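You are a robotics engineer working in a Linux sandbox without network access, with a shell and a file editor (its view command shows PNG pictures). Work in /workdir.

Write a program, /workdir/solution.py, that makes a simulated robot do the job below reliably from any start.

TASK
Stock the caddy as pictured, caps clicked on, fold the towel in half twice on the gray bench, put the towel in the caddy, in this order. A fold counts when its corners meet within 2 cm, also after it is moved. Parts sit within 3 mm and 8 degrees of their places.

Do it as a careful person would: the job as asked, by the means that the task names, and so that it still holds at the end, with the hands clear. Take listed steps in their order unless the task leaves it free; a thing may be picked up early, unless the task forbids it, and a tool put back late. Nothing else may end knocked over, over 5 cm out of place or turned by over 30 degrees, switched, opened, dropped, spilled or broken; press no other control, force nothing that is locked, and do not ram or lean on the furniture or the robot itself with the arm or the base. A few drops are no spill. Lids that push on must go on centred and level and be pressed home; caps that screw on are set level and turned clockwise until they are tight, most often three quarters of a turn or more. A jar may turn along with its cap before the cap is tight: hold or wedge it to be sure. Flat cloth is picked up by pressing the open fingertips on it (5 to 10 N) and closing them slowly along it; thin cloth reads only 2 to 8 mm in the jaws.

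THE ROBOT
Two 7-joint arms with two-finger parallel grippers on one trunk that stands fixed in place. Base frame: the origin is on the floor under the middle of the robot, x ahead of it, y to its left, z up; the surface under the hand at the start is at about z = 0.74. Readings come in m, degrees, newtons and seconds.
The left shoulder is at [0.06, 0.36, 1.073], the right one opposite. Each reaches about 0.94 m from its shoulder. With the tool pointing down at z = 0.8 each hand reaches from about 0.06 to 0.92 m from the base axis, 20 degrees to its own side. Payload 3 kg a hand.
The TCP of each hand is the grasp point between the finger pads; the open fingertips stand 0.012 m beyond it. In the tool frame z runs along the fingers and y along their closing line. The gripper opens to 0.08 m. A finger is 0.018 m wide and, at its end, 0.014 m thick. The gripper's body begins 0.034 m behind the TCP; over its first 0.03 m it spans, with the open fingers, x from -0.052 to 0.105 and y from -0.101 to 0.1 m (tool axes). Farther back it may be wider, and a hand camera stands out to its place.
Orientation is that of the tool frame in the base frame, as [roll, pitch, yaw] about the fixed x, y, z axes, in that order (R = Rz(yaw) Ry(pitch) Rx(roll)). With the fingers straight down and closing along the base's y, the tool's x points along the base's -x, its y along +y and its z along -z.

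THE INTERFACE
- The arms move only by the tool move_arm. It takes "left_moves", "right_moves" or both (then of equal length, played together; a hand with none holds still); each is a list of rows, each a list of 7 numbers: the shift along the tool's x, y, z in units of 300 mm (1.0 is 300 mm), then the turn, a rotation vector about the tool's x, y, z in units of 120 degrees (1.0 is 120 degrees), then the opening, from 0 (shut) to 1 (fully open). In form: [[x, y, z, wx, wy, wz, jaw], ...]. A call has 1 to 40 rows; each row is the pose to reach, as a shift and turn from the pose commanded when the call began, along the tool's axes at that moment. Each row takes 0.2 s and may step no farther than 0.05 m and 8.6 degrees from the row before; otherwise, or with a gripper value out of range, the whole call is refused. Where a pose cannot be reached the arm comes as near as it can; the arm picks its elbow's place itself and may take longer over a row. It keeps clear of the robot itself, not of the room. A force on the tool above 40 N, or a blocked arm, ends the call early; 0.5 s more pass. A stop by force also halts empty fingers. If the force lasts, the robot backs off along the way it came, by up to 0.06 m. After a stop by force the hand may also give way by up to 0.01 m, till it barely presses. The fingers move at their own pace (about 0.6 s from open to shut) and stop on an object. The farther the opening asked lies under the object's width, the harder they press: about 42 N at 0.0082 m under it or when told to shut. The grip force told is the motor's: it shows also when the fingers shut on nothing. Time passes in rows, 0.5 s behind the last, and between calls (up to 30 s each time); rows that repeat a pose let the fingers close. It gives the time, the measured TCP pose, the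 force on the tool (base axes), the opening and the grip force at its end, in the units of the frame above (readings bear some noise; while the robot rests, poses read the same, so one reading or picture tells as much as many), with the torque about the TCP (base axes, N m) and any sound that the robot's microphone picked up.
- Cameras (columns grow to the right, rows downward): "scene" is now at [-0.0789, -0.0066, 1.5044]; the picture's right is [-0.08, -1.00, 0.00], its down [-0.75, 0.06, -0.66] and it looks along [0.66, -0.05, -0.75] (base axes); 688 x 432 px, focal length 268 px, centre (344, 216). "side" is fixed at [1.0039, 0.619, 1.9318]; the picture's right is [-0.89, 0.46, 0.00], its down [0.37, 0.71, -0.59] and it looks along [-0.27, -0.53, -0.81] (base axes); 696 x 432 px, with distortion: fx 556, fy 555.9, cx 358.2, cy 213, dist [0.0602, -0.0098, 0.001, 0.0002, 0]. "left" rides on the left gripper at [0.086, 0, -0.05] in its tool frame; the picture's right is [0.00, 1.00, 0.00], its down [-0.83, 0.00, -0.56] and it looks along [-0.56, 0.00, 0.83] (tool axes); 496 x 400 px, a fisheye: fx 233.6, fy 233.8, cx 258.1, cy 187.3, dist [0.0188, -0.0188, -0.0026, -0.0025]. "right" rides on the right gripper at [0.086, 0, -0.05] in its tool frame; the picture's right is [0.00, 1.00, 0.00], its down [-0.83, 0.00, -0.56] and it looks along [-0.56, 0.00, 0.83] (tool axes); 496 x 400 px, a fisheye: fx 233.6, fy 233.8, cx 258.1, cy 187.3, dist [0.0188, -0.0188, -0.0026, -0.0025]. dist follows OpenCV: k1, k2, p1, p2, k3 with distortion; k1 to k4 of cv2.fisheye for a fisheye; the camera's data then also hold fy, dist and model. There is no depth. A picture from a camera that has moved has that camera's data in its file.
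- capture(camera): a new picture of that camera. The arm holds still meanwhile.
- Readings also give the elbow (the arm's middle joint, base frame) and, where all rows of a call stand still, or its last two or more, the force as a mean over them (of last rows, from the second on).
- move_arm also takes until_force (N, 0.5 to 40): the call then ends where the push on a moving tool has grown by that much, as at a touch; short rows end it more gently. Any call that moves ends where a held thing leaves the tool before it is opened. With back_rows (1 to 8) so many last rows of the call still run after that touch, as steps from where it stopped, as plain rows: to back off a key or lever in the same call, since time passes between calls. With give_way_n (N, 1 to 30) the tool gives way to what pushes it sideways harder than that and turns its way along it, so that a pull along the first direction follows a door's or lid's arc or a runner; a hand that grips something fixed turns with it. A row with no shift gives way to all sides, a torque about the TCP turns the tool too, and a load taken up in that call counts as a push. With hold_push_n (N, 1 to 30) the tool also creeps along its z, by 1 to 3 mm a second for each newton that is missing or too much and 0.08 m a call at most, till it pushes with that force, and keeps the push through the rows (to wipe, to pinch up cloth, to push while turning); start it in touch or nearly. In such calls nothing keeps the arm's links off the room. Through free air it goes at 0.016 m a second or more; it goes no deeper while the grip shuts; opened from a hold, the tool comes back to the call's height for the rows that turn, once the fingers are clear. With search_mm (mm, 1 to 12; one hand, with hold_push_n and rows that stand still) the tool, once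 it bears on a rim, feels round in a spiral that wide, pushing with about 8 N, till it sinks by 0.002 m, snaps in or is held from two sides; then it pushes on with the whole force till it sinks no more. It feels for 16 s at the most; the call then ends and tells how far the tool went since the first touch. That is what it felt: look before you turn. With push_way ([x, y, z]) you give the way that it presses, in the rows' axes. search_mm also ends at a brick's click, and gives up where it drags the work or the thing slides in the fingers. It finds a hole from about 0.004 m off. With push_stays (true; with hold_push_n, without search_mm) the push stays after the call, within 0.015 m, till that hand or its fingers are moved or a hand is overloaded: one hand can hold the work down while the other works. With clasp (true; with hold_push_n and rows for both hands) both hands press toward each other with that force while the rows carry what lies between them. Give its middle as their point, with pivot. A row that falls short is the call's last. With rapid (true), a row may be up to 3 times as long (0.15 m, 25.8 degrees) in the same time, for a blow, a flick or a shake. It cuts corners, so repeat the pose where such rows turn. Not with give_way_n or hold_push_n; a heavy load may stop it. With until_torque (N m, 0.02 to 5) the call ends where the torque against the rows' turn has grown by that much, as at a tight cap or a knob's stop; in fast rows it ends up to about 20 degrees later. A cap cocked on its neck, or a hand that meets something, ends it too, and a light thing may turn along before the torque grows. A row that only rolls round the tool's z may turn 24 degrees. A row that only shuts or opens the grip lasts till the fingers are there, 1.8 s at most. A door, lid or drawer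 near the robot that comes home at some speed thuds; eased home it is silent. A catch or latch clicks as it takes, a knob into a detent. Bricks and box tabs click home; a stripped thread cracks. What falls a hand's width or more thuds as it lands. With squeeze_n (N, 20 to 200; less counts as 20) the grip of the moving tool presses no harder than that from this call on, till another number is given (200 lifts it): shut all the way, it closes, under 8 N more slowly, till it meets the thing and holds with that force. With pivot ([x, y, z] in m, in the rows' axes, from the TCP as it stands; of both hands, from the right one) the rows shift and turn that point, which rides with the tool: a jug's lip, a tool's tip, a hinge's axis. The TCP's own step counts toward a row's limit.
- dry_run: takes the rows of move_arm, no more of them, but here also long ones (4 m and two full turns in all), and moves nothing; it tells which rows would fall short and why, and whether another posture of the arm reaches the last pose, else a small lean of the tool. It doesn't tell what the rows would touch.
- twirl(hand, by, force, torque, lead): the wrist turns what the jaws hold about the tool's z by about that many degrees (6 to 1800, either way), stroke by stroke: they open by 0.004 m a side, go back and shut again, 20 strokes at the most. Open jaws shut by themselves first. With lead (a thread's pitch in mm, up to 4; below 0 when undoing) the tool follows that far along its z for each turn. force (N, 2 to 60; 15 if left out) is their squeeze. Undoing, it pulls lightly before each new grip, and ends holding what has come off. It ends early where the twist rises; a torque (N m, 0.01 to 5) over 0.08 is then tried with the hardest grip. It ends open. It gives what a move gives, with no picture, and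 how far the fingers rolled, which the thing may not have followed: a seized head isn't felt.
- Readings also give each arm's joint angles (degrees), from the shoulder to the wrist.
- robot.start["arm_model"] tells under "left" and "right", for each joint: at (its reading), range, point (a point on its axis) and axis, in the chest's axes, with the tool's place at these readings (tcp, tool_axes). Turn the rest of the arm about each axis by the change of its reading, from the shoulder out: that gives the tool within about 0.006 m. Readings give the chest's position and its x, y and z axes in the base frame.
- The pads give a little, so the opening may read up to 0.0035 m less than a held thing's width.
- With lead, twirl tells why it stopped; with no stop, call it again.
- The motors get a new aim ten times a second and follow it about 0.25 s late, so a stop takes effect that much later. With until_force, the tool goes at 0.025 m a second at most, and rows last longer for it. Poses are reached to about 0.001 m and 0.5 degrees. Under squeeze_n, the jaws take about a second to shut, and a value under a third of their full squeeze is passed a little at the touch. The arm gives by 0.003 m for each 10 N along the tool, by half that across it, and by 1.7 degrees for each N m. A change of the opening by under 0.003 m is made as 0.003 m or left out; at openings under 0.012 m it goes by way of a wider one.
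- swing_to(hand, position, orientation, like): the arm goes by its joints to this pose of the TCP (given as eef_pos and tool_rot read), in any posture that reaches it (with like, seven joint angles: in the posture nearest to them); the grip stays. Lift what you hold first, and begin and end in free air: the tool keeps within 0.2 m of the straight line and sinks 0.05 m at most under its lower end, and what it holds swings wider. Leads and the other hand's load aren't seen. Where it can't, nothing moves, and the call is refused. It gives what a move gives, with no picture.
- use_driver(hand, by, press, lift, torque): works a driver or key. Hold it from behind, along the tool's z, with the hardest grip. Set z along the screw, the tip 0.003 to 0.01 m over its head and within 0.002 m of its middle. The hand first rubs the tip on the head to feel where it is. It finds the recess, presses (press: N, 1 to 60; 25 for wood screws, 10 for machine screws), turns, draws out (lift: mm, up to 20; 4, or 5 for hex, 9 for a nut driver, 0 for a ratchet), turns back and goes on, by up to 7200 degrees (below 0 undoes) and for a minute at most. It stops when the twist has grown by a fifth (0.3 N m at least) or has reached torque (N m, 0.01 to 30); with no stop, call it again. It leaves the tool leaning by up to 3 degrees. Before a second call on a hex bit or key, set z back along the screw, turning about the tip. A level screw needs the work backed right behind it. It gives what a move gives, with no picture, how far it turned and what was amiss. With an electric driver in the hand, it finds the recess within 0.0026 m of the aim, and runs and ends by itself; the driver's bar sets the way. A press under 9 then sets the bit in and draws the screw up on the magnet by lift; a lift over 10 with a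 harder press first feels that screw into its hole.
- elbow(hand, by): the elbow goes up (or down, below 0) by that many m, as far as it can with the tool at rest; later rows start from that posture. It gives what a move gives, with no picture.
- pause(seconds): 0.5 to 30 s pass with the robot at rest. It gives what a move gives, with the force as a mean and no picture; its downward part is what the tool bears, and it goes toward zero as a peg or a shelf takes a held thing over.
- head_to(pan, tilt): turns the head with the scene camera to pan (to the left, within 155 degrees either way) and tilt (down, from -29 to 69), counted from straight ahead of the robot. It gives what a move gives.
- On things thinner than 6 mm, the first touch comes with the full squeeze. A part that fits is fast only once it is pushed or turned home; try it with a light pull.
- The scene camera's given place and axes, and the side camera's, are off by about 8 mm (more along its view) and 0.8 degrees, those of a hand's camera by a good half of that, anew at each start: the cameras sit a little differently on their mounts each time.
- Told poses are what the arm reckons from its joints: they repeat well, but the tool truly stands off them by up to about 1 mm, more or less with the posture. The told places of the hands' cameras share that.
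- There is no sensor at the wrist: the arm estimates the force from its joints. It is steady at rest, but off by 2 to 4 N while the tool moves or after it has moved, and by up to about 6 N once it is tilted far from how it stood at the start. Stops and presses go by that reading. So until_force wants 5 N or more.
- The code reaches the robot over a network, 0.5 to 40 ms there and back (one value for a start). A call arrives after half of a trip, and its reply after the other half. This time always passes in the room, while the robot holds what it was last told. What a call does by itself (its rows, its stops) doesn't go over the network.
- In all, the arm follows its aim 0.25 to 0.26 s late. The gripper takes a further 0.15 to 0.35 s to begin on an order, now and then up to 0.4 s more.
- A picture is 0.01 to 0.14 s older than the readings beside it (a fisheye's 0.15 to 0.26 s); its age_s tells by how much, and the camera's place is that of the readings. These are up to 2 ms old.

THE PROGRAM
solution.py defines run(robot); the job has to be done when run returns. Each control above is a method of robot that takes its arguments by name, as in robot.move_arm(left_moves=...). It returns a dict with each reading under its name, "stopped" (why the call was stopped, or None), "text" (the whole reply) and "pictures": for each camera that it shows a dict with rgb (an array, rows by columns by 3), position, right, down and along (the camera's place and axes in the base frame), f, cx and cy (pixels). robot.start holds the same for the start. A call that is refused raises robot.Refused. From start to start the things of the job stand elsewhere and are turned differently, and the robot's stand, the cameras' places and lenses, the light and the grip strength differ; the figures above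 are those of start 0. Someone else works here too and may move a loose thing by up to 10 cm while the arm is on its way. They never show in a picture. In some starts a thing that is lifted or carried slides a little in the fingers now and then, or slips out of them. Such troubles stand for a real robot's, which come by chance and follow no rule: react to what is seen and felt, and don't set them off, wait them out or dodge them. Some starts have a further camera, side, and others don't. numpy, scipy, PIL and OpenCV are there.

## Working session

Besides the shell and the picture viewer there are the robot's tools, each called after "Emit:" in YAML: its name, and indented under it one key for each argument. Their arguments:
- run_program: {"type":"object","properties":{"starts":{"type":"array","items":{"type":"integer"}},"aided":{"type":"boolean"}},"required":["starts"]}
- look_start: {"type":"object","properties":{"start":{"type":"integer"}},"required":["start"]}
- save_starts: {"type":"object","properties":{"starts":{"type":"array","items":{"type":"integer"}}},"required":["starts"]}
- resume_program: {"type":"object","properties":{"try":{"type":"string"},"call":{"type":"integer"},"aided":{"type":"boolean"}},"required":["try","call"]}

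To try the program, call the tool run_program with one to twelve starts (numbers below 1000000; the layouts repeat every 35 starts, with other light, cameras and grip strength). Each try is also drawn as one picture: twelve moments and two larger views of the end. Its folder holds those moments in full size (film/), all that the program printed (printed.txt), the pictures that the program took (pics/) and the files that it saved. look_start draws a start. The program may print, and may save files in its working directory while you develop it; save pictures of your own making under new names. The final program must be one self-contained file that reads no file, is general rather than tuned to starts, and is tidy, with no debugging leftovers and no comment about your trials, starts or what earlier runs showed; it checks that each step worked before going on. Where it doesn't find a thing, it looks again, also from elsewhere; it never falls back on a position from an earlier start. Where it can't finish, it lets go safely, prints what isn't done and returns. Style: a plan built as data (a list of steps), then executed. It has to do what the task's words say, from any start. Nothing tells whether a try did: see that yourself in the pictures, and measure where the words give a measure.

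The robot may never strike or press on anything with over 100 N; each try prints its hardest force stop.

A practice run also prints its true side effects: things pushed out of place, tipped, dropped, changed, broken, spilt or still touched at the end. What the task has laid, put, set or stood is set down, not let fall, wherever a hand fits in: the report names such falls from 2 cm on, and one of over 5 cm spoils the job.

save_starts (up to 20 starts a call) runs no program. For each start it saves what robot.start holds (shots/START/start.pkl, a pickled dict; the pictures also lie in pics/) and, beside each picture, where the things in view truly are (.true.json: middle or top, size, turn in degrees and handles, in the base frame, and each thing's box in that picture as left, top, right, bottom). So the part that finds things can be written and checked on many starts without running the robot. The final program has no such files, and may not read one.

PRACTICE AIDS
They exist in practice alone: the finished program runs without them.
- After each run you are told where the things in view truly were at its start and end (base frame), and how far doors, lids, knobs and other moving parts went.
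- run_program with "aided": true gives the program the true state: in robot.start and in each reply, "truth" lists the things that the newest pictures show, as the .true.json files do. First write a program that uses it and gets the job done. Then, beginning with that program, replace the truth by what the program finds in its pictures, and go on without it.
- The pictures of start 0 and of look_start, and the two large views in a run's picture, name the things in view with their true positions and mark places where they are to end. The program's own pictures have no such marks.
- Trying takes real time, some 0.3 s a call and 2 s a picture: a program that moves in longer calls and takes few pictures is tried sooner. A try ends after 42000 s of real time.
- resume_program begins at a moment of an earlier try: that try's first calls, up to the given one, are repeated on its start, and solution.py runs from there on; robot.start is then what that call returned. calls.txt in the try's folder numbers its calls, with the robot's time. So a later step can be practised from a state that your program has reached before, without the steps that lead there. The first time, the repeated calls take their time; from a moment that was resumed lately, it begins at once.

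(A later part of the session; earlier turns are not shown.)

```bash
cd /workdir; cat dev/xcore.py; sed -n 1,45p dev/xcloth.py; sed -n 127,160p dev/xcloth.py; sed -n 237,262p dev/xcloth.py; sed -n 289,300p dev/xcloth.py
```

```text
import numpy as np, time, pickle, cv2
from scipy.spatial.transform import Rotation as Rot
np.set_printoptions(precision=4,suppress=True,linewidth=200)
def pose(p,R):
    T=np.eye(4);T[:3,:3]=R;T[:3,3]=p;return T
_f=open('log.txt','w')
def print(*a):
    _f.write(' '.join(map(str,a))+'\n'); _f.flush()
DOWN=np.diag([-1.,1,-1])
def Rz(a): return Rot.from_euler('z',a,degrees=True).as_matrix()
def Ry(a): return Rot.from_euler('y',a,degrees=True).as_matrix()
def Rx(a): return Rot.from_euler('x',a,degrees=True).as_matrix()
def blend(A,B,t):
    rv=Rot.from_matrix(A[:3,:3].T@B[:3,:3]).as_rotvec()
    return pose(A[:3,3]+(B[:3,3]-A[:3,3])*t,A[:3,:3]@Rot.from_rotvec(rv*t).as_matrix())
def ang(A,B): return np.degrees(Rot.from_matrix(A[:3,:3].T@B[:3,:3]).magnitude())
class Bot:
    def __init__(s,robot):
        s.r=robot; s.last=robot.start; s.log=[]
        s.cmd={h:s.meas(h) for h in('left','right')}; s.jaw={h:min(1,s.last[h+'_gripper_width']/.08) for h in('left','right')}
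    def meas(s,h):
        return pose(s.last[h+'_eef_pos'],Rot.from_euler('xyz',s.last[h+'_tool_rot'],degrees=True).as_matrix())
    def rows(s,h,Ts,jaws):
        A=np.linalg.inv(s.cmd[h]); out=[]
        for T,j in zip(Ts,jaws):
            D=A@T
            out.append([*map(float,D[:3,3]/.3),*map(float,Rot.from_matrix(D[:3,:3]).as_rotvec(degrees=True)/120),float(j)])
        return out
    def go(s,paths,jaw=None,step=.04,n=None,ramp=False,quiet=True,**kw):
        paths={h:(p if isinstance(p,list) else [p]) for h,p in paths.items()}
        m=len(next(iter(paths.values()))); tr={h:[] for h in paths}; prev=dict(s.cmd)
        for i in range(m):
            k=n or int(max(max(1,np.ceil(np.linalg.norm(p[i][:3,3]-prev[h][:3,3])/step),np.ceil(ang(p[i],prev[h])/8)) for h,p in paths.items()))
            for h,p in paths.items():
                tr[h]+=[blend(prev[h],p[i],(j+1)/k) for j in range(k)]; prev[h]=p[i]
        N=len(tr[h]); J={h:(np.linspace(s.jaw[h],jaw,N+1)[1:] if ramp else [s.jaw[h] if jaw is None else jaw]*N) for h in paths}
        for a in range(0,N,40):
            s.last=s.r.move_arm(**{h+'_moves':s.rows(h,tr[h][a:a+40],J[h][a:a+40]) for h in paths},**kw)
            for h in paths:
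                s.jaw[h]=J[h][a:a+40][-1]; T=tr[h][a:a+40][-1]; M=s.meas(h)
                s.cmd[h]=M if s.last['stopped'] or ang(M,T)>3 or 'hold_push_n' in kw or np.linalg.norm(M[:3,3]-T[:3,3])>.004 else T
            if s.last['stopped']: break
        if not quiet:
          for h in paths:
            print('go',h,paths[h][-1][:3,3],'n',N,'->',s.last[h+'_eef_pos'],s.last[h+'_tool_rot'],'F',s.last[h+'_force'],'w',s.last[h+'_gripper_width'],s.last[h+'_gripper_force'],str(s.last['stopped'])[:90],'t',s.last['time'])
        ex=[l for l in s.last['text'].split('\n') if not l.startswith(('time','left_','right_','chest','head','stop')) and 'joints allow' not in l]
        if ex: print('   ',ex)
        s.log.append(s.last)
        return s.last
    def up(s,hs,dz,**kw): return s.go({h:pose(s.cmd[h][:3,3]+[0,0,dz],s.cmd[h][:3,:3]) for h in hs},**kw)
    def cap(s,c):
        r=s.r.capture(camera=c); s.log.append(r); return r
    def towel(s,c='side'):
        r=s.cap(c); t=[t for t in r['truth'] if t['name']=='towel']
        if t: s.tw=t[0]; return np.array(t[0]['own_corners'])
        if t: print('   towel',t[0]['own_corners'],t[0].get('top_z'),t[0].get('lies_open'),{k:v for k,v in t[0].items() if k not in('name','centre','corners','own_corners','top_z','lies_open','box')}); return np.array(t[0]['own_corners'])
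    def save(s): pickle.dump([s.r.start]+s.log,open('log.pkl','wb'))
import os,json,itertools
Z=np.array([0,0,1.])
def unit(v): v=np.array(v,float); return v/np.linalg.norm(v)
def at(p,z): return np.array([p[0],p[1],z])
def facing(y):
    "tool down, tool y along y"
    y=unit([y[0],y[1],0]); return np.column_stack([np.cross(y,-Z),y,-Z])
REC={}
def mm(v): return np.round(np.array(v)*1000).astype(int).tolist()
def gaps(b,tag):
    C=b.towel()
    if C is None: C=b.towel('scene')
    d=lambda i,j:np.round((C[i]-C[j])[:2]*1000).astype(int).tolist()
    mx=max(np.linalg.norm(C[i]-C[j]) for i,j in itertools.combinations(range(4),2))
    print('  ',tag,'03',d(0,3),'12',d(1,2),'01',d(0,1),'32',d(3,2),'max',round(mx*1000),'top',b.tw['top_z'],b.tw['lies_open'])
    REC[tag]=C.tolist(); return C
def touch(b,h,z=.742):
    T=b.cmd[h].copy(); T[2,3]=z
    b.go({h:T},step=.002,until_force=5)
def close(b,H,F,n,shift=None):
    for k in range(3):
        r=b.go({h:pose(b.cmd[h][:3,3]+(0 if shift is None else shift),b.cmd[h][:3,:3]) for h in H},n=n,jaw=0,ramp=True,hold_push_n=F)
        print('   pinch',[(r[h+'_gripper_width'],r[h+'_gripper_force'],r[h+'_eef_pos'][2]) for h in H],str(r['stopped'])[:70])
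        if not r['stopped']: break
        for h in H: b.jaw[h]=min(1,r[h+'_gripper_width']/.08)
        shift=None
def lay(b,H,way,travel,end_z,tilt,n=12,flat=.04,step=.025):
    way=np.array(way,float); S={h:b.cmd[h].copy() for h in H}; ax=np.cross([0,0,1],way)
    path={h:[] for h in H}
    for t in np.linspace(0,1,n+1)[1:]:
        u=min(1,t*travel/(travel-flat))
        for h in H:
            p=S[h][:3,3]+way*t*travel; p[2]=S[h][2,3]+(end_z-S[h][2,3])*u
            path[h].append(pose(p,Rot.from_rotvec(ax*tilt*u,degrees=True).as_matrix()@S[h][:3,:3]))
    b.go(path,step=step)
def letgo(b,H,way,Rs,fw=.03,jaw=1):
    way=np.array(way,float)
    b.go({h:pose(b.cmd[h][:3,3]+way*fw,b.cmd[h][:3,:3]) for h in H},n=6,jaw=jaw,ramp=True)
    b.go({h:pose(b.cmd[h][:3,3]+way*.01+[0,0,.08],Rs[h]) for h in H},step=.02)
def fold1(b,w=.045,F=6,iy=.05,tilt=15,zend=.775,travel=.24,bias=0,fw=.03,xs=.10,mix=0):
    H=('left','right'); sg={'left':1,'right':-1}
    C=b.towel('side'); c=C.mean(0)
    ey=unit(C[0]+C[3]-C[1]-C[2]); ex=unit(C[2]+C[3]-C[0]-C[1]); ey=unit(ey*(1-mix)+mix*np.cross(Z,ex)); ex=np.cross(ey,Z)
    P={h:c+ex*bias+ey*sg[h]*(.171-iy) for h in H}; R={h:facing(ex*sg[h]) for h in H}
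    b.go({h:[pose(at(P[h],.92),R[h]),pose(at(P[h],.76),R[h])] for h in H},jaw=w/.08)
def fold1r(b,th=-45,off=(-.02,.02),w=.045,F=6,iy=.05,t0=20,tilt=15,zend=.775,d0=-.13,d1=.08,fw=.03,side=0,sp=1):
    H=('left','right'); sg={'left':1,'right':-1}
    C=b.towel('side'); c=C.mean(0)
    ey=unit(C[0]+C[3]-C[1]-C[2]); ex=np.cross(ey,Z)
    P={h:c+ey*sg[h]*(.171-iy) for h in H}; R={h:facing(ex*sg[h]) for h in H}
    b.go({h:[pose(at(P[h],.92),R[h]),pose(at(P[h],.76),R[h])] for h in H},jaw=w/.08)
    for h in H: touch(b,h)
    close(b,H,F,14)
    b.go({h:pose(at(P[h],.935),R[h]) for h in H},step=.02)
    e=hd(th);u=hd(th+90);way=-e; c2=c+[*off,0]
    def pair(p,z,a,t):
        v=hd(a); return {h:pose(at(p+v*sg[h]*(.171-iy),z),lean(v,-t)@cam(v*sg[h])) for h in H}
    K=[pair(c+(c2+way*d0-u*side-c)*s,.935-.01*s,90+th*s,t0*s) for s in np.linspace(0,1,7)[1:]]
    b.go({h:[k[h] for k in K] for h in H},step=.025)
    K=[]
    for s in np.linspace(0,1,13)[1:]:
        q=min(1,s*(d1-d0)/(d1-d0-.04)); K.append(pair(c2+way*(d0+(d1-d0)*s)-u*side*(1-q),.925+(zend-.925)*q,90+th,t0+(tilt-t0)*q))
    b.go({h:[k[h] for k in K] for h in H},step=.025)
    letgo(b,H,way,{h:cam(u*sg[h]) for h in H},fw); C=gaps2(b,'f1',u,e,c2)
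    return C
def fold2d(b,C,reach=.041,w=.056,F=10,tip=2,k=.7,tilt=10,zend=.772,short=.04,a=17,i0=.022,i1=.022,W=.163,rj=1,back=0):
    H=('left','right')
    u=unit((C[0]+C[3]-C[1]-C[2])*[1,1,0]); e=np.cross(u,Z)
    A=(C[0]+C[3])/2; B=(C[1]+C[2])/2
    off={'right':-e*i0,'left':-e*(W-i1)}
    R={'right':lean(u,a)@cam(e),'left':lean(u,-a)@cam(-e)}
    ax=np.cross(Z,u); Rt={h:lean(ax,tip)@R[h] for h in H}
    P={h:A+off[h]-u*(reach-w/2) for h in H}
    b.go({'left':pose(at(P['left']-e*.12,.93),cam(-e)),'right':pose(at(P['right']+e*.06-u*.1,.93),cam(e))},jaw=w/.08)
    b.go({h:[pose(at(P[h]+(off[h]+e*W/2)*.3,.84),Rt[h]),pose(at(P[h],.775),Rt[h])] for h in H})
    for h in H: touch(b,h)
    print('   touch',[b.last[h+'_eef_pos'][2] for h in H],b.last['left_joint angles'],b.last['right_joint angles'])
    Q={h:A+off[h]-u*(reach-.002) for h in H}
    for n in range(3):
def push_pinch(b,H,out,w,F,n=11,end=.003,lag=1):
    "jaws shut while the inner finger stays put"
    S={h:b.cmd[h].copy() for h in H}
    ws=list(np.linspace(w,.012,n+1)[1:])+[0]*4
    sh=[0]*lag+[(w-max(x,end))/2 for x in ws]
    r=b.r.move_arm(**{h+'_moves':b.rows(h,[pose(S[h][:3,3]-out*s,S[h][:3,:3]) for s in sh[:len(ws)]],[x/.08 for x in ws]) for h in H},hold_push_n=F); b.last=r
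    for h in H: b.cmd[h]=b.meas(h); b.jaw[h]=0
    if r['stopped']:
        print('   stop',r['stopped'][:60],[r[h+'_gripper_width'] for h in H])
        r=b.go({h:pose(at(S[h][:3,3]-out*sh[-1],b.cmd[h][2,3]),S[h][:3,:3]) for h in H},n=4,jaw=0,hold_push_n=F)
    print('   ppinch',[(r[h+'_gripper_width'],r[h+'_gripper_force']) for h in H])
def fold2e(b,C,reach=.041,w=.056,F=10,tip=2,k=.7,tilt=10,zend=.772,short=.042,a=17,i0=.02,i1=.018,W=.163,rj=.5,lat=0,iron=.764,pics=True):
    H=('left','right')
    u=unit((C[0]+C[3]-C[1]-C[2])*[1,1,0]); e=np.cross(u,Z); c=C.mean(0)
    A=(C[0]+C[3])/2
    off={'right':-e*i0,'left':-e*(W-i1)}
    R={'right':lean(u,a)@cam(e),'left':lean(u,-a)@cam(-e)}
    ax=np.cross(Z,u); Rt={h:lean(ax,tip)@R[h] for h in H}
    P={h:A+off[h]-u*(reach-w/2) for h in H}
    b.go({'left':pose(at(P['left']-e*.12,.93),cam(-e)),'right':pose(at(P['right']+e*.06-u*.1,.93),cam(e))},jaw=w/.08)
    b.go({h:[pose(at(P[h]+(off[h]+e*W/2)*.3,.84),Rt[h]),pose(at(P[h],.768),Rt[h])] for h in H})
    for h in H: touch(b,h)
    push_pinch(b,H,u,w,F)
    C1=b.towel(); print('   moved',mm((C1-C)@u),mm((C1-C)@e))
    def pair(s,z,t,l=0): return {h:pose(at(c+off[h]+u*s+e*l,z),lean(ax,t)@R[h]) for h in H}
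    def run(K,step=.025): b.go({h:[k[h] for k in K] for h in H},step=step)
def shut(b,H,w,F,n=10,to=0):
    ws=list(np.linspace(w,max(to,.012),n+1)[1:])+[to]*(3 if to==0 else 1)
    r=b.r.move_arm(**{h+'_moves':[[0,0,0,0,0,0,x/.08] for x in ws] for h in H},hold_push_n=F); b.last=r
    for h in H: b.cmd[h]=b.meas(h); b.jaw[h]=to/.08
    if r['stopped']:
        print('   stop',r['stopped'][:60],[r[h+'_gripper_width'] for h in H])
        r=b.go({h:b.cmd[h] for h in H},n=4,jaw=to/.08,hold_push_n=F)
    print('   shut',[(r[h+'_gripper_width'],r[h+'_gripper_force']) for h in H])
def fold2h(b,C,mode='edge',reach=.041,w=.056,F=10,tip=3,roll=32,a=15,ws=.045,Fs=10,sp=.158,t0=10,tilt=10,zend=.78,d0=-.10,d1=.11,fw=.03,pull=0,i0=.018,F1=3,F2=18):
    H=('left','right')
    u=unit((C[0]+C[3]-C[1]-C[2])*[1,1,0]); e=np.cross(u,Z); A=C.mean(0)
    h='right'
```

```bash
cd /workdir; sed -n 471,492p dev/xcloth.py; sed -n 541,645p dev/xcloth.py; tail -30 dev/last_cloth_experiment.py; cat dev/xtop.py dev/xshow.py dev/tr.py
```

```text
def slide2(b,C,u,e,un,dy=.27,F=6):
    h='right'; m=C.mean(0)+u*.085-e*.083; bay=bay_of(b); a=wrap(bearing(un)-bearing(u))
    R=cam(e) if a>-45 else cam(-e*0+u)
    b.go({h:[pose(at(m,.85),R),pose(at(m,.785),R)]},jaw=1); touch(b,h)
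    b.go({h:b.cmd[h]},n=3,hold_push_n=F)
    b.go({h:pose(at(bay+[0,dy,0],b.cmd[h][2,3]),Rz(a)@R)},n=int(max(10,abs(a)/5)),hold_push_n=F)
    b.up([h],.08,step=.015); u=un; e=np.cross(u,Z); C=gaps2(b,'slid',u,e,bay+[0,dy,0]); return C,u,e
def transfer4(b,C,u,e,dx=0,reach=.046,w=.058,F=10,tip=8,zc=.795,zend=.775,tilt=10,end=.004,sym=False,dy=.27):
    h='right'; bay=bay_of(b); o=np.array([0,-1.,0]); m=bay+[0,dy,0]
    b.go({h:pose(at(m+o*.06+[.03,0,0],.93),facing(-o))}); P=extent(b,h,u,e,.752)
    E=m+[dx,0,0]; E[1]=P[abs(P[:,0]-E[0])<.01,1].min(); print('   edge',mm(E-m),'x',mm([P[:,0].min()-m[0],P[:,0].max()-m[0]]),'y',mm([P[:,1].min()-m[1],P[:,1].max()-m[1]]))
    R=lean(np.cross(Z,o),tip)@facing(-o); P=E-o*(reach-w/2)
    b.go({h:[pose(at(P,.86),R),pose(at(P,.79),R)]},jaw=w/.08); touch(b,h); print('   touch',b.last[h+'_eef_pos'][2])
    if sym: shut(b,[h],w,F)
    else: push_pinch(b,[h],o,w,F,end=end)
    gaps2(b,'grip',u,e); b.cap(h)
    p0=b.cmd[h][:3,3].copy(); p3=at([p0[0],bay[1]-.085+reach*.7],0); R=lean(np.cross(Z,o),tilt)@facing(-o)
    b.go({h:[pose(at(p0+(p3-p0)*t,z),R) for t,z in((.08,zc),(.85,zc),(1,zend))]},step=.012); gaps2(b,'in',u,e); b.cap(h)
    b.go({h:b.cmd[h]},n=4,jaw=.5)
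    b.go({h:[pose(at(p3,.86),facing(-o)),pose(at(bay+[.03,0,0],.93),facing(-o))]},step=.015); b.go({h:b.cmd[h]},jaw=1); b.cap(h); gaps2(b,'END',u,e,bay)

def fold2s(b,C,u,rR=.0485,w=.058,F=10,tip=3,k=.7,tilt=10,zend=.772,short=.042,i0=.08,rj=.75,lat=.004,iron=.761,stroke=.095,skew=.08):
def press(b,p,R,F=10,jaw=0,n=4,drag=None):
    h='right'; b.go({h:[pose(at(p,.83),R),pose(at(p,.785),R)]},jaw=jaw); touch(b,h); b.go({h:b.cmd[h]},n=n,hold_push_n=F)
    if drag is not None: b.go({h:pose(b.cmd[h][:3,3]+drag,R)},step=.008,hold_push_n=F)
    b.up([h],.06,step=.02)
def crease(b,C,u,e):
    P=extent(b,'right',u,e,.752); c=C.mean(0); s=(P-c)@u; t=-(P-c)@e
    return c+u*s[(t>.005)&(t<.04)].max()

def g(b,tag,u,e):
    C=b.towel(); d=lambda i:'%d,%d'%tuple(mm([(C[i]-C[1])@u,(C[i]-C[1])@e]))
    mx=max(np.linalg.norm(C[i]-C[j]) for i,j in itertools.combinations(range(4),2))
    REC.setdefault('l',[]).append('%s[0:%s 3:%s 2:%s z%d,%d M%d]'%(tag,d(0),d(3),d(2),*mm(C[[0,3],2]-C[1,2]),round(mx*1000))); return C
def note(t): REC.setdefault('l',[]).append(t)
def widths(b,H): note('w'+','.join('%.1f'%(b.last[h+'_gripper_width']*1000) for h in H))
def fold2k(b,C,u,rR=.0485,rL=.056,w=.058,F=10,tip=3,k=.7,tilt=10,zend=.772,short=.046,aL=16,i0=.022,i1=.042,W=.163,lat=.004,zR=.764,zL=.774,stroke=.075,wo=.05,sq=200):
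    H=('left','right'); e=np.cross(u,Z); c=C.mean(0); A=(C[0]+C[3])/2; A=A+u*((C[0]-A)@u)
    off={'right':-e*i0,'left':-e*(W-i1)}; reach={'right':rR,'left':rL}
    ax=np.cross(Z,u); R={'right':cam(e),'left':lean(u,-aL)@cam(-e)}
    Rt={h:lean(ax,tip)@R[h] for h in H}
    P={h:A+off[h]-u*(reach[h]-w/2) for h in off}
    b.go({'left':pose(at(P['left']-e*.12,.93),cam(-e)),'right':pose(at(P['right']+e*.06-u*.1,.93),cam(e))},jaw=w/.08,squeeze_n=sq)
    b.go({h:[pose(at(P[h]+(off[h]+e*W/2)*.3,.84),Rt[h]),pose(at(P[h],.77),Rt[h])] for h in H})
    for h in H: touch(b,h)
    push_pinch(b,H,u,w,F); C1=b.towel()
    S={h:b.cmd[h][:3,3].copy() for h in H}
    B=(C1[1]+C1[2])/2; l=(B-A)@e+lat; L=(S['right']-B)@u-short
    def pair(s,z,t,l): return {h:pose(at(S[h]-u*s+e*l,z),lean(ax,t)@R[h]) for h in H}
    def run(K,step=.025): b.go({h:[k[h] for k in K] for h in H},step=step)
    z0=S['right'][2]
    run([pair(L/2*(1-np.cos(t)),z0+(zend-z0)*t/np.pi+k*L/2*np.sin(t),-tilt*t/np.pi,l*t/np.pi) for t in np.linspace(0,np.pi,17)[1:]],.02)
    widths(b,H); g(b,'held',u,e); b.cap('right')
    n=6; zz={'right':zR,'left':zL}
    T={h:[pair(L+wo/2*max(0,i-1)/n,zend,-tilt*(1-i/(n+1)),l)[h] for i in range(1,n+2)]+[pair(L+wo/2+(stroke-wo/2)*t,zend+(zz[h]-zend)*min(1,2*t),0,l)[h] for t in np.linspace(0,1,8)[1:]]+[pair(L+stroke,z,0,l)[h] for z in(.79,.82,.86)] for h in H}
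    J=[wo/.08*min(1,i/n) for i in range(1,len(T['left'])+1)]
    b.last=b.r.move_arm(**{h+'_moves':b.rows(h,T[h],J) for h in H})
    for h in H: b.cmd[h]=b.meas(h); b.jaw[h]=J[-1]
    C=g(b,'open',u,e)
    b.go({'left':pose(at(c-e*.3+u*.1,.98),cam(-e))})
    h='right'; m=C.mean(0)+u*.083-e*.083
    b.go({h:pose(at(m-e*.03,.92),cam(e))},jaw=1); b.cap(h)
    press(b,(C[1]+C[2])/2+u*.018-e*.016,cam(e),F=20,n=10); C=g(b,'flap',u,e)
    return C,u,e
def transfer5(b,C,u,e,dx=0,reach=.046,w=.058,F=10,tip=8,zc=.795,zend=.775,tilt=10,end=.004,sym=False,dy=.27,wo=.04):
    h='right'; bay=bay_of(b); o=np.array([0,-1.,0]); m=bay+[0,dy,0]
    b.go({h:pose(at(m+o*.06+[.06,0,0],.93),facing(-o))}); P=extent(b,h,u,e,.752)
    E=m+[dx,0,0]; E[1]=P[abs(P[:,0]-E[0])<.01,1].min()
    R=lean(np.cross(Z,o),tip)@facing(-o); P=E-o*(reach-w/2)
    b.go({h:[pose(at(P,.86),R),pose(at(P,.785),R)]},jaw=w/.08); touch(b,h)
    if sym: shut(b,[h],w,F)
    else: push_pinch(b,[h],o,w,F,end=end)
    g(b,'grip',u,e); b.cap(h)
    p0=b.cmd[h][:3,3].copy(); p3=at([p0[0],bay[1]-.085+reach*.7],0); R=lean(np.cross(Z,o),tilt)@facing(-o)
    b.go({h:[pose(at(p0+(p3-p0)*t,z),R) for t,z in((.08,zc),(.85,zc),(1,zend))]},step=.012); widths(b,[h])
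    b.go({h:b.cmd[h]},n=4,jaw=wo/.08)
    b.go({h:[pose(at(p3,.86),facing(-o)),pose(at(bay+[.06,0,0],.93),facing(-o))]},step=.015); b.go({h:b.cmd[h]},jaw=1); b.cap(h); g(b,'END',u,e)

def transfer6(b,C,u,e,closed=False,d=.026,F=5,zc=.80,zend=.775,dy=.26,wo=.06,sq=200,curve=.04,tilt=15):
    h='right'; bay=bay_of(b); o=np.array([0,-1.,0])
    un=hd(-135 if closed else 45)
    C,u,e=slide2(b,C,u,e,un,dy=dy); g(b,'slid',u,e); m=bay+[0,dy,0]; R=cam(o)
    b.go({h:pose(at(m-o*.05,.95),R)}); P=extent(b,h,u,e,.747)
    k=P@o; front=P[k>k.max()-.004].mean(0); back=P[k<k.min()+.004].mean(0); sg=-1 if closed else 1
    tip=C[np.argmax(C@o*sg)].copy(); tip[0]=C[:,0].mean(); err=(back if closed else front)-tip; note('err%s'%mm(err[:2]))
    if closed:
        tip=front-err*[0,1,0]; Q=P[abs(k-k.max()+.03)<.004]; tip[0]=(Q[:,0].min()+Q[:,0].max())/2
    P=tip-o*d
    b.go({h:[pose(at(P,.84),R),pose(at(P,.775),R)]},jaw=1,squeeze_n=sq); touch(b,h); note('z%.0f'%(b.last[h+'_eef_pos'][2]*1000-740)); b.cap(h)
    shut(b,[h],.08,F,n=12); g(b,'grip',u,e); b.cap(h)
    p0=b.cmd[h][:3,3].copy(); p2=at(bay+[0,.03,0],0); p3=at(bay+[curve,-.065,0],0); a=np.degrees(np.arctan2(curve,.095))
    T=lambda p,z,a,t:pose(at(p,z),Rz(a)@lean(np.cross(Z,o),t)@R)
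    b.go({h:[T(p0+o*.015,zc,0,tilt),T(p2,zc,a/2,tilt),T(p2+(p3-p2)*.7,zc,a,tilt),T(p3,zend,a,tilt)]},step=.012); widths(b,[h]); g(b,'in',u,e); b.cap(h)
    b.go({h:b.cmd[h]},n=4,jaw=wo/.08)
    b.go({h:[T(p3,.86,a,0),pose(at(bay-o*.05,.95),R)]},step=.015); b.go({h:b.cmd[h]},jaw=1); b.cap(h); C=g(b,'rel',u,e)
    v=(C.mean(0)-p3)*[1,1,0] if closed else -hd(a-90); v=unit(v); mid=(C.mean(0)-v*.118) if closed else C.mean(0)+v*.118
    turn_=45-a if not closed else 45-a
    b.go({h:[pose(at(mid,.84),R),pose(at(mid,.79),R)]},jaw=1); touch(b,h); b.go({h:b.cmd[h]},n=2,hold_push_n=5)
    b.go({h:pose(at(bay,b.cmd[h][2,3]),Rz(turn_)@R)},n=10,hold_push_n=5); b.up([h],.06,step=.015); b.go({h:pose(at(bay-o*.05,.95),R)}); b.cap(h); g(b,'END',u,e)

def transfer7(b,C,u,e,closed=False,d=.004,dx=0,w=.05,F=8,zc=.795,zend=.772,dy=.24,wo=.06,tilt=15):
    h='right'; bay=bay_of(b); o=np.array([0,-1.,0]); dy=dy+.02*closed
    C,u,e=slide2(b,C,u,e,hd(-135 if closed else -90),dy=dy); g(b,'slid',u,e); m=bay+[0,dy,0]; R=cam(o)
    b.go({h:pose(at(m+o*.02,.95),R)}); P=extent(b,h,u,e,.746); k=P@o
    if closed:
        front=P[k>k.max()-.004].mean(0); back=P[k<k.min()+.004].mean(0); err=back[1]-C[:,1].max()
        tip=front-[0,err,0]; Q=P[abs(k-k.max()+.02)<.004]; tip[0]=(Q[:,0].min()+Q[:,0].max())/2
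    else:
        err=P[P[:,0]<C[:,0].mean()+.02,1].max()-C[:,1].max()
        x=C[:,0].mean()+.083+dx; tip=np.array([x,P[abs(P[:,0]-x)<.02,1].min()-err,0])
    note('err%.0f len%.0f'%(err*1000,(tip-C[1])@o*1000)); P=tip-o*d
    b.go({h:[pose(at(P,.84),R),pose(at(P,.785),R)]},jaw=w/.08); touch(b,h); note('z%.0f'%(b.last[h+'_eef_pos'][2]*1000-740)); b.cap(h)
    shut(b,[h],w,F,n=12); g(b,'grip',u,e); b.cap(h)
    p0=b.cmd[h][:3,3].copy(); p2=at([p0[0],bay[1]+.03],0); p3=at([p0[0]+.04*closed,bay[1]-.08],0); a=20*closed
    T=lambda p,z,a,t:pose(at(p,z),Rz(a)@lean(np.cross(Z,o),t)@R)
    b.go({h:[T(p0+o*.015,zc,0,tilt)]},step=.012); g(b,'up',u,e)
    b.go({h:[T((p0+p2)/2,zc,0,tilt)]},step=.012); g(b,'rim',u,e)
    b.go({h:[T(p2,zc,a/2,tilt),T(p2+(p3-p2)*.6,zc,a,tilt),T(p3,zend,a,tilt)]},step=.012); widths(b,[h]); b.cap(h)
    b.go({h:b.cmd[h]},n=4,jaw=wo/.08)
    b.go({h:[T(p3,.86,a,0),pose(at(bay+o*.02,.95),R)]},step=.015); b.go({h:b.cmd[h]},jaw=1); b.cap(h); C=g(b,'rel',u,e)

def run(robot):
    import traceback
    b=Bot(robot)
    try: trial(b,start_no())
    except Exception: print(traceback.format_exc()[-600:])
    print('R',start_no(),' '.join(REC.get('l',[])))
    if closed:
        front=P[k>k.max()-.004].mean(0); back=P[k<k.min()+.004].mean(0); err=back[1]-C[:,1].max()
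        tip=front-[0,err,0]; Q=P[abs(k-k.max()+.02)<.004]; tip[0]=(Q[:,0].min()+Q[:,0].max())/2
    else:
        err=P[P[:,0]<C[:,0].mean()+.02,1].max()-C[:,1].max()
        x=C[:,0].mean()+.083+dx; tip=np.array([x,P[abs(P[:,0]-x)<.02,1].min()-err,0])
    note('err%.0f len%.0f'%(err*1000,(tip-C[1])@o*1000)); P=tip-o*d
    b.go({h:[pose(at(P,.84),R),pose(at(P,.785),R)]},jaw=w/.08); touch(b,h); note('z%.0f'%(b.last[h+'_eef_pos'][2]*1000-740)); b.cap(h)
    shut(b,[h],w,F,n=12); g(b,'grip',u,e); b.cap(h)
    p0=b.cmd[h][:3,3].copy(); p2=at([p0[0],bay[1]+.03],0); p3=at([p0[0]+.04*closed,bay[1]-.08],0); a=20*closed
    T=lambda p,z,a,t:pose(at(p,z),Rz(a)@lean(np.cross(Z,o),t)@R)
    b.go({h:[T(p0+o*.015,zc,0,tilt)]},step=.012); g(b,'up',u,e)
    b.go({h:[T((p0+p2)/2,zc,0,tilt)]},step=.012); g(b,'rim',u,e)
    b.go({h:[T(p2,zc,a/2,tilt),T(p2+(p3-p2)*.6,zc,a,tilt),T(p3,zend,a,tilt)]},step=.012); widths(b,[h]); b.cap(h)
    b.go({h:b.cmd[h]},n=4,jaw=wo/.08)
    b.go({h:[T(p3,.86,a,0),pose(at(bay+o*.02,.95),R)]},step=.015); b.go({h:b.cmd[h]},jaw=1); b.cap(h); C=g(b,'rel',u,e)

def run(robot):
    import traceback
    b=Bot(robot)
    try: trial(b,start_no())
    except Exception: print(traceback.format_exc()[-600:])
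    print('R',start_no(),' '.join(REC.get('l',[])))
def trial(b,s):
    k=s//35-1
    p=dict(i0=.024,aL=18)
    q=[dict(),dict(closed=True,d=.008,w=.08,F=5),dict(w=.07,d=.006),dict(dx=-.03)][k%4]
    print('P',s,q)
    C=fold1r(b,th=-70,iy=.035,off=(.01,-.02)); C,u,e=fold2k(b,C,hd(20),**p)
    transfer7(b,C,u,e,**q)
from lib import *
ims=[]
for R in sorted(glob.glob('/workdir/runs/'+sys.argv[1]+'_*')):
    print(open(R+'/log.txt').read())
    C,u=map(np.array,json.load(open(R+'/C.json'))); e=np.cross(u,Z)
    for f,k in zip(sorted(glob.glob(R+'/pics/*right.png'))[-2:],([1,2],[0,3])):
        c=C[k].mean(0)-e*.08
        im=top(load(f),c,u,.743,(.05,.11),.0004)
        for p in C[k]: cv2.circle(im,(int(((p-c)@e+.11)/.0004),int((.05-(p-c)@u)/.0004)),3,(255,0,0),1)
        for a in range(0,250,25): cv2.line(im,(0,a),(8,a),(0,0,0))
        ims.append(im)
sheet(ims,'/workdir/dev/a.png',2,1.4)
import sys,glob,cv2,re
sys.path.insert(0,'/workdir/dev')
from sheet import sheet
runs=sorted(glob.glob("/workdir/runs/"+sys.argv[1]+"_*")) if len(sys.argv[1])==3 else sorted(glob.glob("/workdir/runs/*"))[-int(sys.argv[1]):]
ims=[]
for R in runs:
    for l in open(R+'/log.txt'):
        l=re.sub(r'go (left|right) .*-> \[[^\]]*, ([0-9.]+)\] .*F (\[.*\]) w',r'\1 z\2 \3 w',l.rstrip())
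        if len(sys.argv)>3 and l.startswith('   towel'): continue
        print(l[:150])
    for f in sorted(glob.glob(R+'/pics/*.png')):
        n=f.split('/')[-1]
        if n.startswith('000') or 'side' in n: continue
        im=cv2.imread(f)
        if 'scene' in n: im=cv2.resize(im[60:300,200:498],(496,400),interpolation=cv2.INTER_CUBIC)
        cv2.putText(im,R.split('start')[-1]+' '+n[:3],(5,15),0,.5,(0,255,255),1)
        ims.append(im)
sheet(ims,'/workdir/dev/a.png',int(sys.argv[2]),4.0/int(sys.argv[2])*.9)
import sys,pickle,numpy as np,glob
np.set_printoptions(precision=4,suppress=True,linewidth=220)
run=glob.glob('/workdir/runs/%s*start%s'%tuple(sys.argv[1].split('/')))[0]
C=pickle.load(open(run+'/calls.pkl','rb')); a,b=map(int,sys.argv[2:4]); name=sys.argv[4] if len(sys.argv)>4 else None
for i,(n,kw,r) in enumerate(C):
    if not a<=i<=b: continue
    if not isinstance(r,dict): print(i,n,r); continue
    hs=[h for h in('left','right') if h+'_moves' in kw]
    o={k:v for k,v in kw.items() if not k.endswith('moves')}
    s=''
    for h in hs: s+=' %s n%d %s %s F%s w%.4f g%.0f'%(h[0],len(kw[h+'_moves']),r[h+'_eef_pos'],r[h+'_tool_rot'],r[h+'_force'],r[h+'_gripper_width'],r[h+'_gripper_force'])
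    if n=='capture' and name: s+=' '.join(str((t['centre'],t['yaw'],t['tilt'])) for t in r.get('truth') or [] if name in t['name'] and 'centre' in t and 'yaw' in t)
    print(i,'t%.1f'%r.get('time',0),n if n!='move_arm' else '',o or '',s.replace(', ',','),(r.get('stopped') or '')[:70])
```

```bash
cd /workdir; grep -n -A7 -E "^def (cam|lean|hd|extent|gaps2|bay_of)\(" dev/xcloth.py | grep -v "^--" | cut -c1-200 | head -50; for d in runs/035* runs/036* runs/037*; do grep "^R " $d/log.txt | cut -c1-330; done | tail -22; ls runs/037_start91/pics | tr '\n' ' '
```

```text
70:def lean(axis,a): return Rot.from_rotvec(np.array(axis)*a,degrees=True).as_matrix()
71-def fold2b(b,C,w=.048,F=16,n=14,bias=0,tilt=15,zend=.778,travel=.24,fw=.03,a=12,i0=.022,i1=.025,far='right',ys=.16):
72-    near='left' if far=='right' else 'right'; H=[near,far]
73-    ey=unit((C[0]+C[3]-C[1]-C[2])*[1,1,0]); ex=np.cross(ey,Z)
74-    c=C.mean(0)+ey*bias
75-    P={near:c-ex*(.163-i0),far:c-ex*i1}
76-    R={near:lean(ey,-a)@facing(ey),far:lean(ey,a)@facing(-ey)}
77-    sg=1 if far=='right' else -1
118:def hd(a): return np.array([np.cos(np.radians(a)),np.sin(np.radians(a)),0])
119:def cam(d): return Rz(np.degrees(np.arctan2(-d[1],-d[0])))@DOWN
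120-def rel(C,c,u,e): return [mm([(p-c)@u,(p-c)@e]) for p in C]
121:def gaps2(b,tag,u,e,c=None):
122-    C=b.towel()
123-    d=lambda i,j:mm([(C[i]-C[j])@u,(C[i]-C[j])@e])
124-    mx=max(np.linalg.norm(C[i]-C[j]) for i,j in itertools.combinations(range(4),2))
125-    print('  ',tag,'03',d(0,3),'12',d(1,2),'01',d(0,1),'32',d(3,2),'max',round(mx*1000),'z',mm(C[:,2]-.74),'top',b.tw['top_z'],'' if c is None else rel(C[:2],c,u,e))
126-    return C
127-def fold1r(b,th=-45,off=(-.02,.02),w=.045,F=6,iy=.05,t0=20,tilt=15,zend=.775,d0=-.13,d1=.08,fw=.03,side=0,sp=1):
128-    H=('left','right'); sg={'left':1,'right':-1}
446:def bay_of(b): return np.array([t for t in b.r.start['truth'] if t['name']=='caddy' and 'centre' in t][0]['centre'])+[.029,0,0]
447-def slide(b,C,u,e,F=6):
448-    h='right'; m=C.mean(0)+u*.085-e*.083; bay=bay_of(b); R=cam(e)
449-    b.go({h:[pose(at(m,.85),R),pose(at(m,.772),R)]},jaw=1); touch(b,h)
450-    z=b.cmd[h][2,3]; b.go({h:b.cmd[h]},n=3,hold_push_n=F)
451-    X=np.array([1.,0,0]); b.go({h:pose(at(bay+[0,.225,0],b.cmd[h][2,3]),facing(-X))},step=.01,hold_push_n=F)
452-    b.up([h],.08,step=.015); u=X; e=np.cross(u,Z); C=gaps2(b,'slid',u,e,bay+[0,.225,0]); return C,u,e
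453-def transfer3(b,C,u,e,along=.08,reach=.046,w=.058,F=10,tip=8,zc=.795,zend=.775,tilt=10,fw=.07,end=.004):
468:def extent(b,h,u,e,z=.748):
469-    v=View(b.cap(h)['pictures'][h]); m=cv2.morphologyEx(orange(v.rgb),cv2.MORPH_OPEN,np.ones((3,3)))
470-    c=max(cv2.findContours(m,0,1)[0],key=cv2.contourArea)[:,0]; return v.on_plane(c,z)
471-def slide2(b,C,u,e,un,dy=.27,F=6):
472-    h='right'; m=C.mean(0)+u*.085-e*.083; bay=bay_of(b); a=wrap(bearing(un)-bearing(u))
473-    R=cam(e) if a>-45 else cam(-e*0+u)
474-    b.go({h:[pose(at(m,.85),R),pose(at(m,.785),R)]},jaw=1); touch(b,h)
475-    b.go({h:b.cmd[h]},n=3,hold_push_n=F)
R 196 w4.0,3.6 held[0:55,-1 3:42,-4 2:-9,3 z14,51 M71] open[0:-2,5 3:-10,-2 2:-8,4 z16,3 M17] flap[0:-4,4 3:-11,-2 2:-9,3 z13,5 M14] grip[0:1,4 3:-6,-2 2:-8,3 z14,4 M15] w4.3 END[0:10,4 3:2,-6 2:-2,2 z13,4 M17]
R 231 w3.7,3.7 held[0:49,9 3:43,6 2:-6,5 z17,49 M68] open[0:3,7 3:-4,7 2:-6,5 z14,4 M16] flap[0:2,7 3:-4,7 2:-6,6 z13,4 M15] grip[0:3,7 3:-2,7 2:-6,5 z14,4 M16] w4.8 END[0:27,21 3:21,16 2:-3,7 z13,3 M37]
R 266 w2.9,2.7 held[0:40,-10 3:49,9 2:-14,1 z19,20 M66] open[0:-1,-7 3:-36,6 2:-15,1 z9,17 M40] flap[0:-13,-5 3:-36,5 2:-15,0 z9,19 M41] grip[0:-17,-5 3:-33,6 2:-15,1 z14,18 M38] w3.4 END[0:-31,-14 3:-36,3 2:-16,-2 z8,14 M39]
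R 301 w4.0,10.2 held[0:57,2 3:44,-5 2:-9,2 z9,24 M67] open[0:7,8 3:-1,-3 2:-9,3 z14,19 M21] flap[0:5,8 3:-8,0 2:-10,3 z12,15 M19] grip[0:12,13 3:-1,-1 2:-9,1 z12,16 M27] w4.0 END[0:26,14 3:12,-2 2:-2,1 z10,14 M32]
R 336 w10.1,3.6 held[0:46,4 3:40,-2 2:-8,2 z16,47 M67] open[0:-1,4 3:-8,-2 2:-9,2 z13,4 M14] flap[0:-1,4 3:-8,-2 2:-9,2 z12,4 M13] grip[0:12,8 3:-7,-2 2:-8,2 z13,4 M24] w2.1 END[0:29,22 3:-2,-5 2:-4,1 z7,4 M41]
R 371 w3.5,3.8 held[0:47,5 3:44,7 2:-9,4 z16,47 M71] open[0:1,5 3:-3,6 2:-9,4 z14,4 M16] flap[0:0,4 3:-4,5 2:-9,3 z11,4 M12] grip[0:0,5 3:-3,5 2:-9,4 z12,4 M13] w7.0 END[0:20,14 3:19,13 2:-6,4 z6,3 M28]
R 406 w4.3,3.6 held[0:53,-1 3:39,-6 2:-10,3 z16,50 M70] open[0:-4,5 3:-12,2 2:-10,3 z14,3 M15] flap[0:-4,6 3:-13,3 2:-9,3 z13,3 M15] grip[0:1,1 3:-6,-3 2:-8,3 z13,3 M15] w4.0 END[0:0,3 3:-6,-6 2:-7,2 z13,3 M15]
R 441 w3.5,3.7 held[0:50,9 3:45,8 2:-9,3 z17,48 M71] open[0:2,6 3:-5,8 2:-9,4 z12,3 M15] flap[0:3,7 3:-4,9 2:-9,4 z11,3 M15] grip[0:10,6 3:4,5 2:-8,4 z11,3 M20] w4.4 END[0:31,21 3:17,5 2:-3,3 z8,4 M39]
R 56 w3.4,3.6 held[0:48,5 3:45,2 2:-8,2 z16,49 M72] open[0:4,6 3:-2,6 2:-9,3 z12,4 M17] flap[0:3,5 3:-2,6 2:-9,3 z12,5 M16] grip[0:5,6 3:0,5 2:-8,3 z12,3 M17] w4.3 END[0:15,9 3:12,8 2:-5,3 z11,4 M23]
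R 91 w5.0,3.2 held[0:59,0 3:42,-4 2:-10,1 z19,49 M71] open[0:-1,1 3:-11,-4 2:-9,1 z14,4 M15] flap[0:-4,1 3:-11,-5 2:-9,0 z11,4 M13] grip[0:-2,-1 3:-8,-6 2:-9,0 z9,4 M11] w4.3 END[0:9,3 3:0,-9 2:-1,1 z10,4 M16]
R 126 w4.2,3.5 held[0:61,11 3:49,4 2:-9,3 z15,48 M74] open[0:10,11 3:-9,2 2:-9,3 z16,4 M24] flap[0:6,12 3:-9,2 2:-9,4 z13,4 M21] slid[0:2,13 3:-9,-1 2:-9,1 z12,4 M20] err[0, 0] z17 grip[0:16,14 3:17,18 2:-8,0 z34,2 M43] w3.5 in[0:-64,217 3:-59,214 2:-6,-1 z48,17 M231] rel[0:-62,242 3:-69,240 2:-6,-1 z15,6 M250] END[0:-91,219 3:-
R 161 w3.1,3.4 held[0:40,5 3:36,-9 2:-10,4 z16,50 M69] open[0:2,7 3:-10,5 2:-9,4 z14,6 M16] flap[0:1,7 3:-10,5 2:-9,4 z10,6 M13] slid[0:1,6 3:-9,5 2:-8,4 z9,6 M12] err[-4, -10] z16 grip[0:5,12 3:-4,8 2:-8,4 z8,6 M16] w5.0 in[0:15,2 3:-1,6 2:-7,6 z9,6 M24] rel[0:14,3 3:-2,5 2:-7,6 z8,6 M23] END[0:17,1 3:0,7 2:-5,9 z8,6 M24]
R 196 w3.3,4.0 held[0:47,4 3:45,5 2:-10,2 z17,47 M72] open[0:2,5 3:-3,6 2:-10,2 z13,5 M18] flap[0:0,5 3:-3,6 2:-10,2 z11,4 M15] slid[0:1,6 3:-3,7 2:-11,2 z11,4 M16] err[-10, 33] z14 grip[0:2,-1 3:1,1 2:-1,6 z25,12 M25] w4.0 in[0:-50,124 3:-49,122 2:-49,125 z32,20 M137] rel[0:-35,137 3:-42,129 2:-43,129 z7,7 M142] END[0:24,136 3:
R 231 w4.8,3.7 held[0:48,5 3:41,-7 2:-9,0 z18,51 M71] open[0:10,10 3:-8,-1 2:-9,0 z15,3 M26] flap[0:9,8 3:-9,-1 2:-9,-1 z13,3 M24] slid[0:8,7 3:-8,-1 2:-10,0 z13,3 M23] err[-5, -5] z16 grip[0:4,9 3:-7,1 2:-10,0 z10,3 M19] w5.1 in[0:19,1 3:-1,-5 2:-6,-2 z6,5 M26] rel[0:19,2 3:-1,-3 2:-6,-1 z12,3 M27] END[0:19,-1 3:-2,-1 2:-6,1 z8
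R 56 w11.1,3.6 held[0:53,7 3:42,1 2:-9,3 z15,48 M69] open[0:5,7 3:-4,3 2:-9,3 z13,5 M18] flap[0:4,8 3:-5,2 2:-9,3 z11,4 M16] slid[0:4,8 3:-5,4 2:-9,4 z10,4 M16] err[-6, 34] z14 grip[0:4,1 3:-1,-6 2:-1,6 z32,30 M32] w4.1 in[0:-138,146 3:-144,143 2:-139,151 z49,49 M209] rel[0:-144,146 3:-148,141 2:-136,146 z14,15 M206] END[0:-107,
R 91 w4.7,3.2 held[0:48,3 3:42,-7 2:-9,0 z17,49 M71] open[0:2,1 3:-8,-3 2:-9,0 z14,5 M17] flap[0:1,1 3:-8,-3 2:-10,1 z10,4 M13] slid[0:1,1 3:-7,-3 2:-10,0 z10,4 M14] err[9, -6] z16 grip[0:3,0 3:-5,-4 2:-9,-1 z8,4 M14] w4.7 in[0:13,-10 3:1,-11 2:-6,-8 z9,4 M21] rel[0:9,-6 3:1,-9 2:-6,-8 z9,4 M18] END[0:11,-2 3:-1,-4 2:-8,-2 z7,4 
R 126 w10.5,3.5 held[0:47,4 3:42,2 2:-9,3 z17,49 M70] open[0:1,9 3:-8,5 2:-9,3 z16,3 M18] flap[0:-1,8 3:-9,5 2:-9,3 z13,3 M15] slid[0:-1,9 3:-8,5 2:-8,4 z12,3 M15] err-5 len162 z18 grip[0:5,12 3:-6,7 2:-7,4 z12,3 M18] up[0:24,11 3:-5,7 2:-8,4 z11,3 M34] rim[0:25,11 3:-4,7 2:-8,5 z10,3 M34] w3.2 rel[0:32,54 3:5,34 2:-2,30 z2,2 M6
R 161 w3.4,3.7 held[0:37,2 3:30,0 2:-9,4 z14,46 M59] open[0:3,6 3:-4,6 2:-8,5 z12,5 M15] flap[0:2,6 3:-4,6 2:-9,4 z10,5 M14] slid[0:3,6 3:-4,6 2:-8,4 z10,5 M14] err-4 len168 z17 grip[0:22,20 3:-4,7 2:-8,5 z9,3 M34] up[0:27,20 3:0,8 2:-8,5 z9,3 M39] rim[0:33,18 3:5,9 2:-7,6 z8,3 M42] w3.4 rel[0:37,10 3:11,6 2:-4,6 z23,14 M45]
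R 196 w3.6,3.6 held[0:39,3 3:33,2 2:-9,3 z16,47 M62] open[0:1,4 3:-4,5 2:-9,3 z13,5 M15] flap[0:0,3 3:-4,5 2:-9,3 z11,5 M13] slid[0:-1,3 3:-4,4 2:-9,3 z11,5 M12] err1 len158 z17 grip[0:3,10 3:-4,5 2:-9,4 z10,3 M16] up[0:31,18 3:-4,4 2:-8,2 z9,3 M43] rim[0:33,17 3:-5,5 2:-9,3 z9,3 M45] w1.7 rel[0:31,26 3:-6,2 2:-7,1 z1,3 M45]
R 231 w3.4,3.7 held[0:45,6 3:45,-4 2:-9,4 z17,50 M73] open[0:12,9 3:-10,5 2:-9,4 z13,10 M24] flap[0:10,9 3:-10,5 2:-10,4 z9,9 M22] slid[0:10,8 3:-11,5 2:-9,5 z11,9 M22] err-0 len212 z12 grip[0:8,8 3:-11,5 2:-11,4 z11,8 M22] up[0:9,9 3:-11,5 2:-9,4 z11,8 M22] rim[0:9,9 3:-11,5 2:-9,4 z11,8 M22] w3.7 rel[0:10,1 3:0,0 2:-3,-1 z10,1
R 56 w7.1,3.6 held[0:59,11 3:51,7 2:-8,5 z16,48 M75] open[0:-5,8 3:-13,5 2:-8,5 z17,5 M19] flap[0:-8,7 3:-13,4 2:-8,5 z12,5 M16] slid[0:-7,8 3:-13,5 2:-8,5 z11,5 M15] err-10 len158 z17 grip[0:-8,-12 3:-12,5 2:-8,5 z7,4 M18] up[0:-4,-15 3:-11,4 2:-7,4 z5,3 M20] rim[0:-5,-15 3:-10,4 2:-7,4 z5,3 M20] w7.8 rel[0:5,-2 3:-5,2 2:-4,2 z
R 91 w3.4,3.8 held[0:53,9 3:45,5 2:-9,2 z14,48 M72] open[0:-3,4 3:-13,0 2:-9,2 z17,3 M18] flap[0:-5,5 3:-13,-2 2:-9,1 z12,3 M14] slid[0:-5,5 3:-12,-1 2:-8,1 z12,3 M14] err4 len221 z13 grip[0:-6,5 3:-13,0 2:-9,2 z12,3 M14] up[0:-6,5 3:-12,-1 2:-8,1 z12,3 M14] rim[0:-6,5 3:-12,-1 2:-8,1 z12,3 M14] w2.2 rel[0:6,2 3:-3,-3 2:-4,-2 z1
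000_left.json 000_left.png 000_right.json 000_right.png 000_scene.json 000_scene.png 000_side.json 000_side.png 001_side.json 001_side.png 015_side.json 015_side.png 023_side.json 023_side.png 026_side.json 026_side.png 027_right.json 027_right.png 030_side.json 030_side.png 033_right.json 033_right.png 040_side.json 040_side.png 048_side.json 048_side.png 049_side.json 049_side.png 051_right.json 051_right.png 055_right.json 055_right.png 058_side.json 058_side.png 059_right.json 059_right.png 061_side.json 061_side.png 063_side.json 063_side.png 066_right.json 066_right.png 071_right.json 071_right.png 072_side.json 072_side.png 
```

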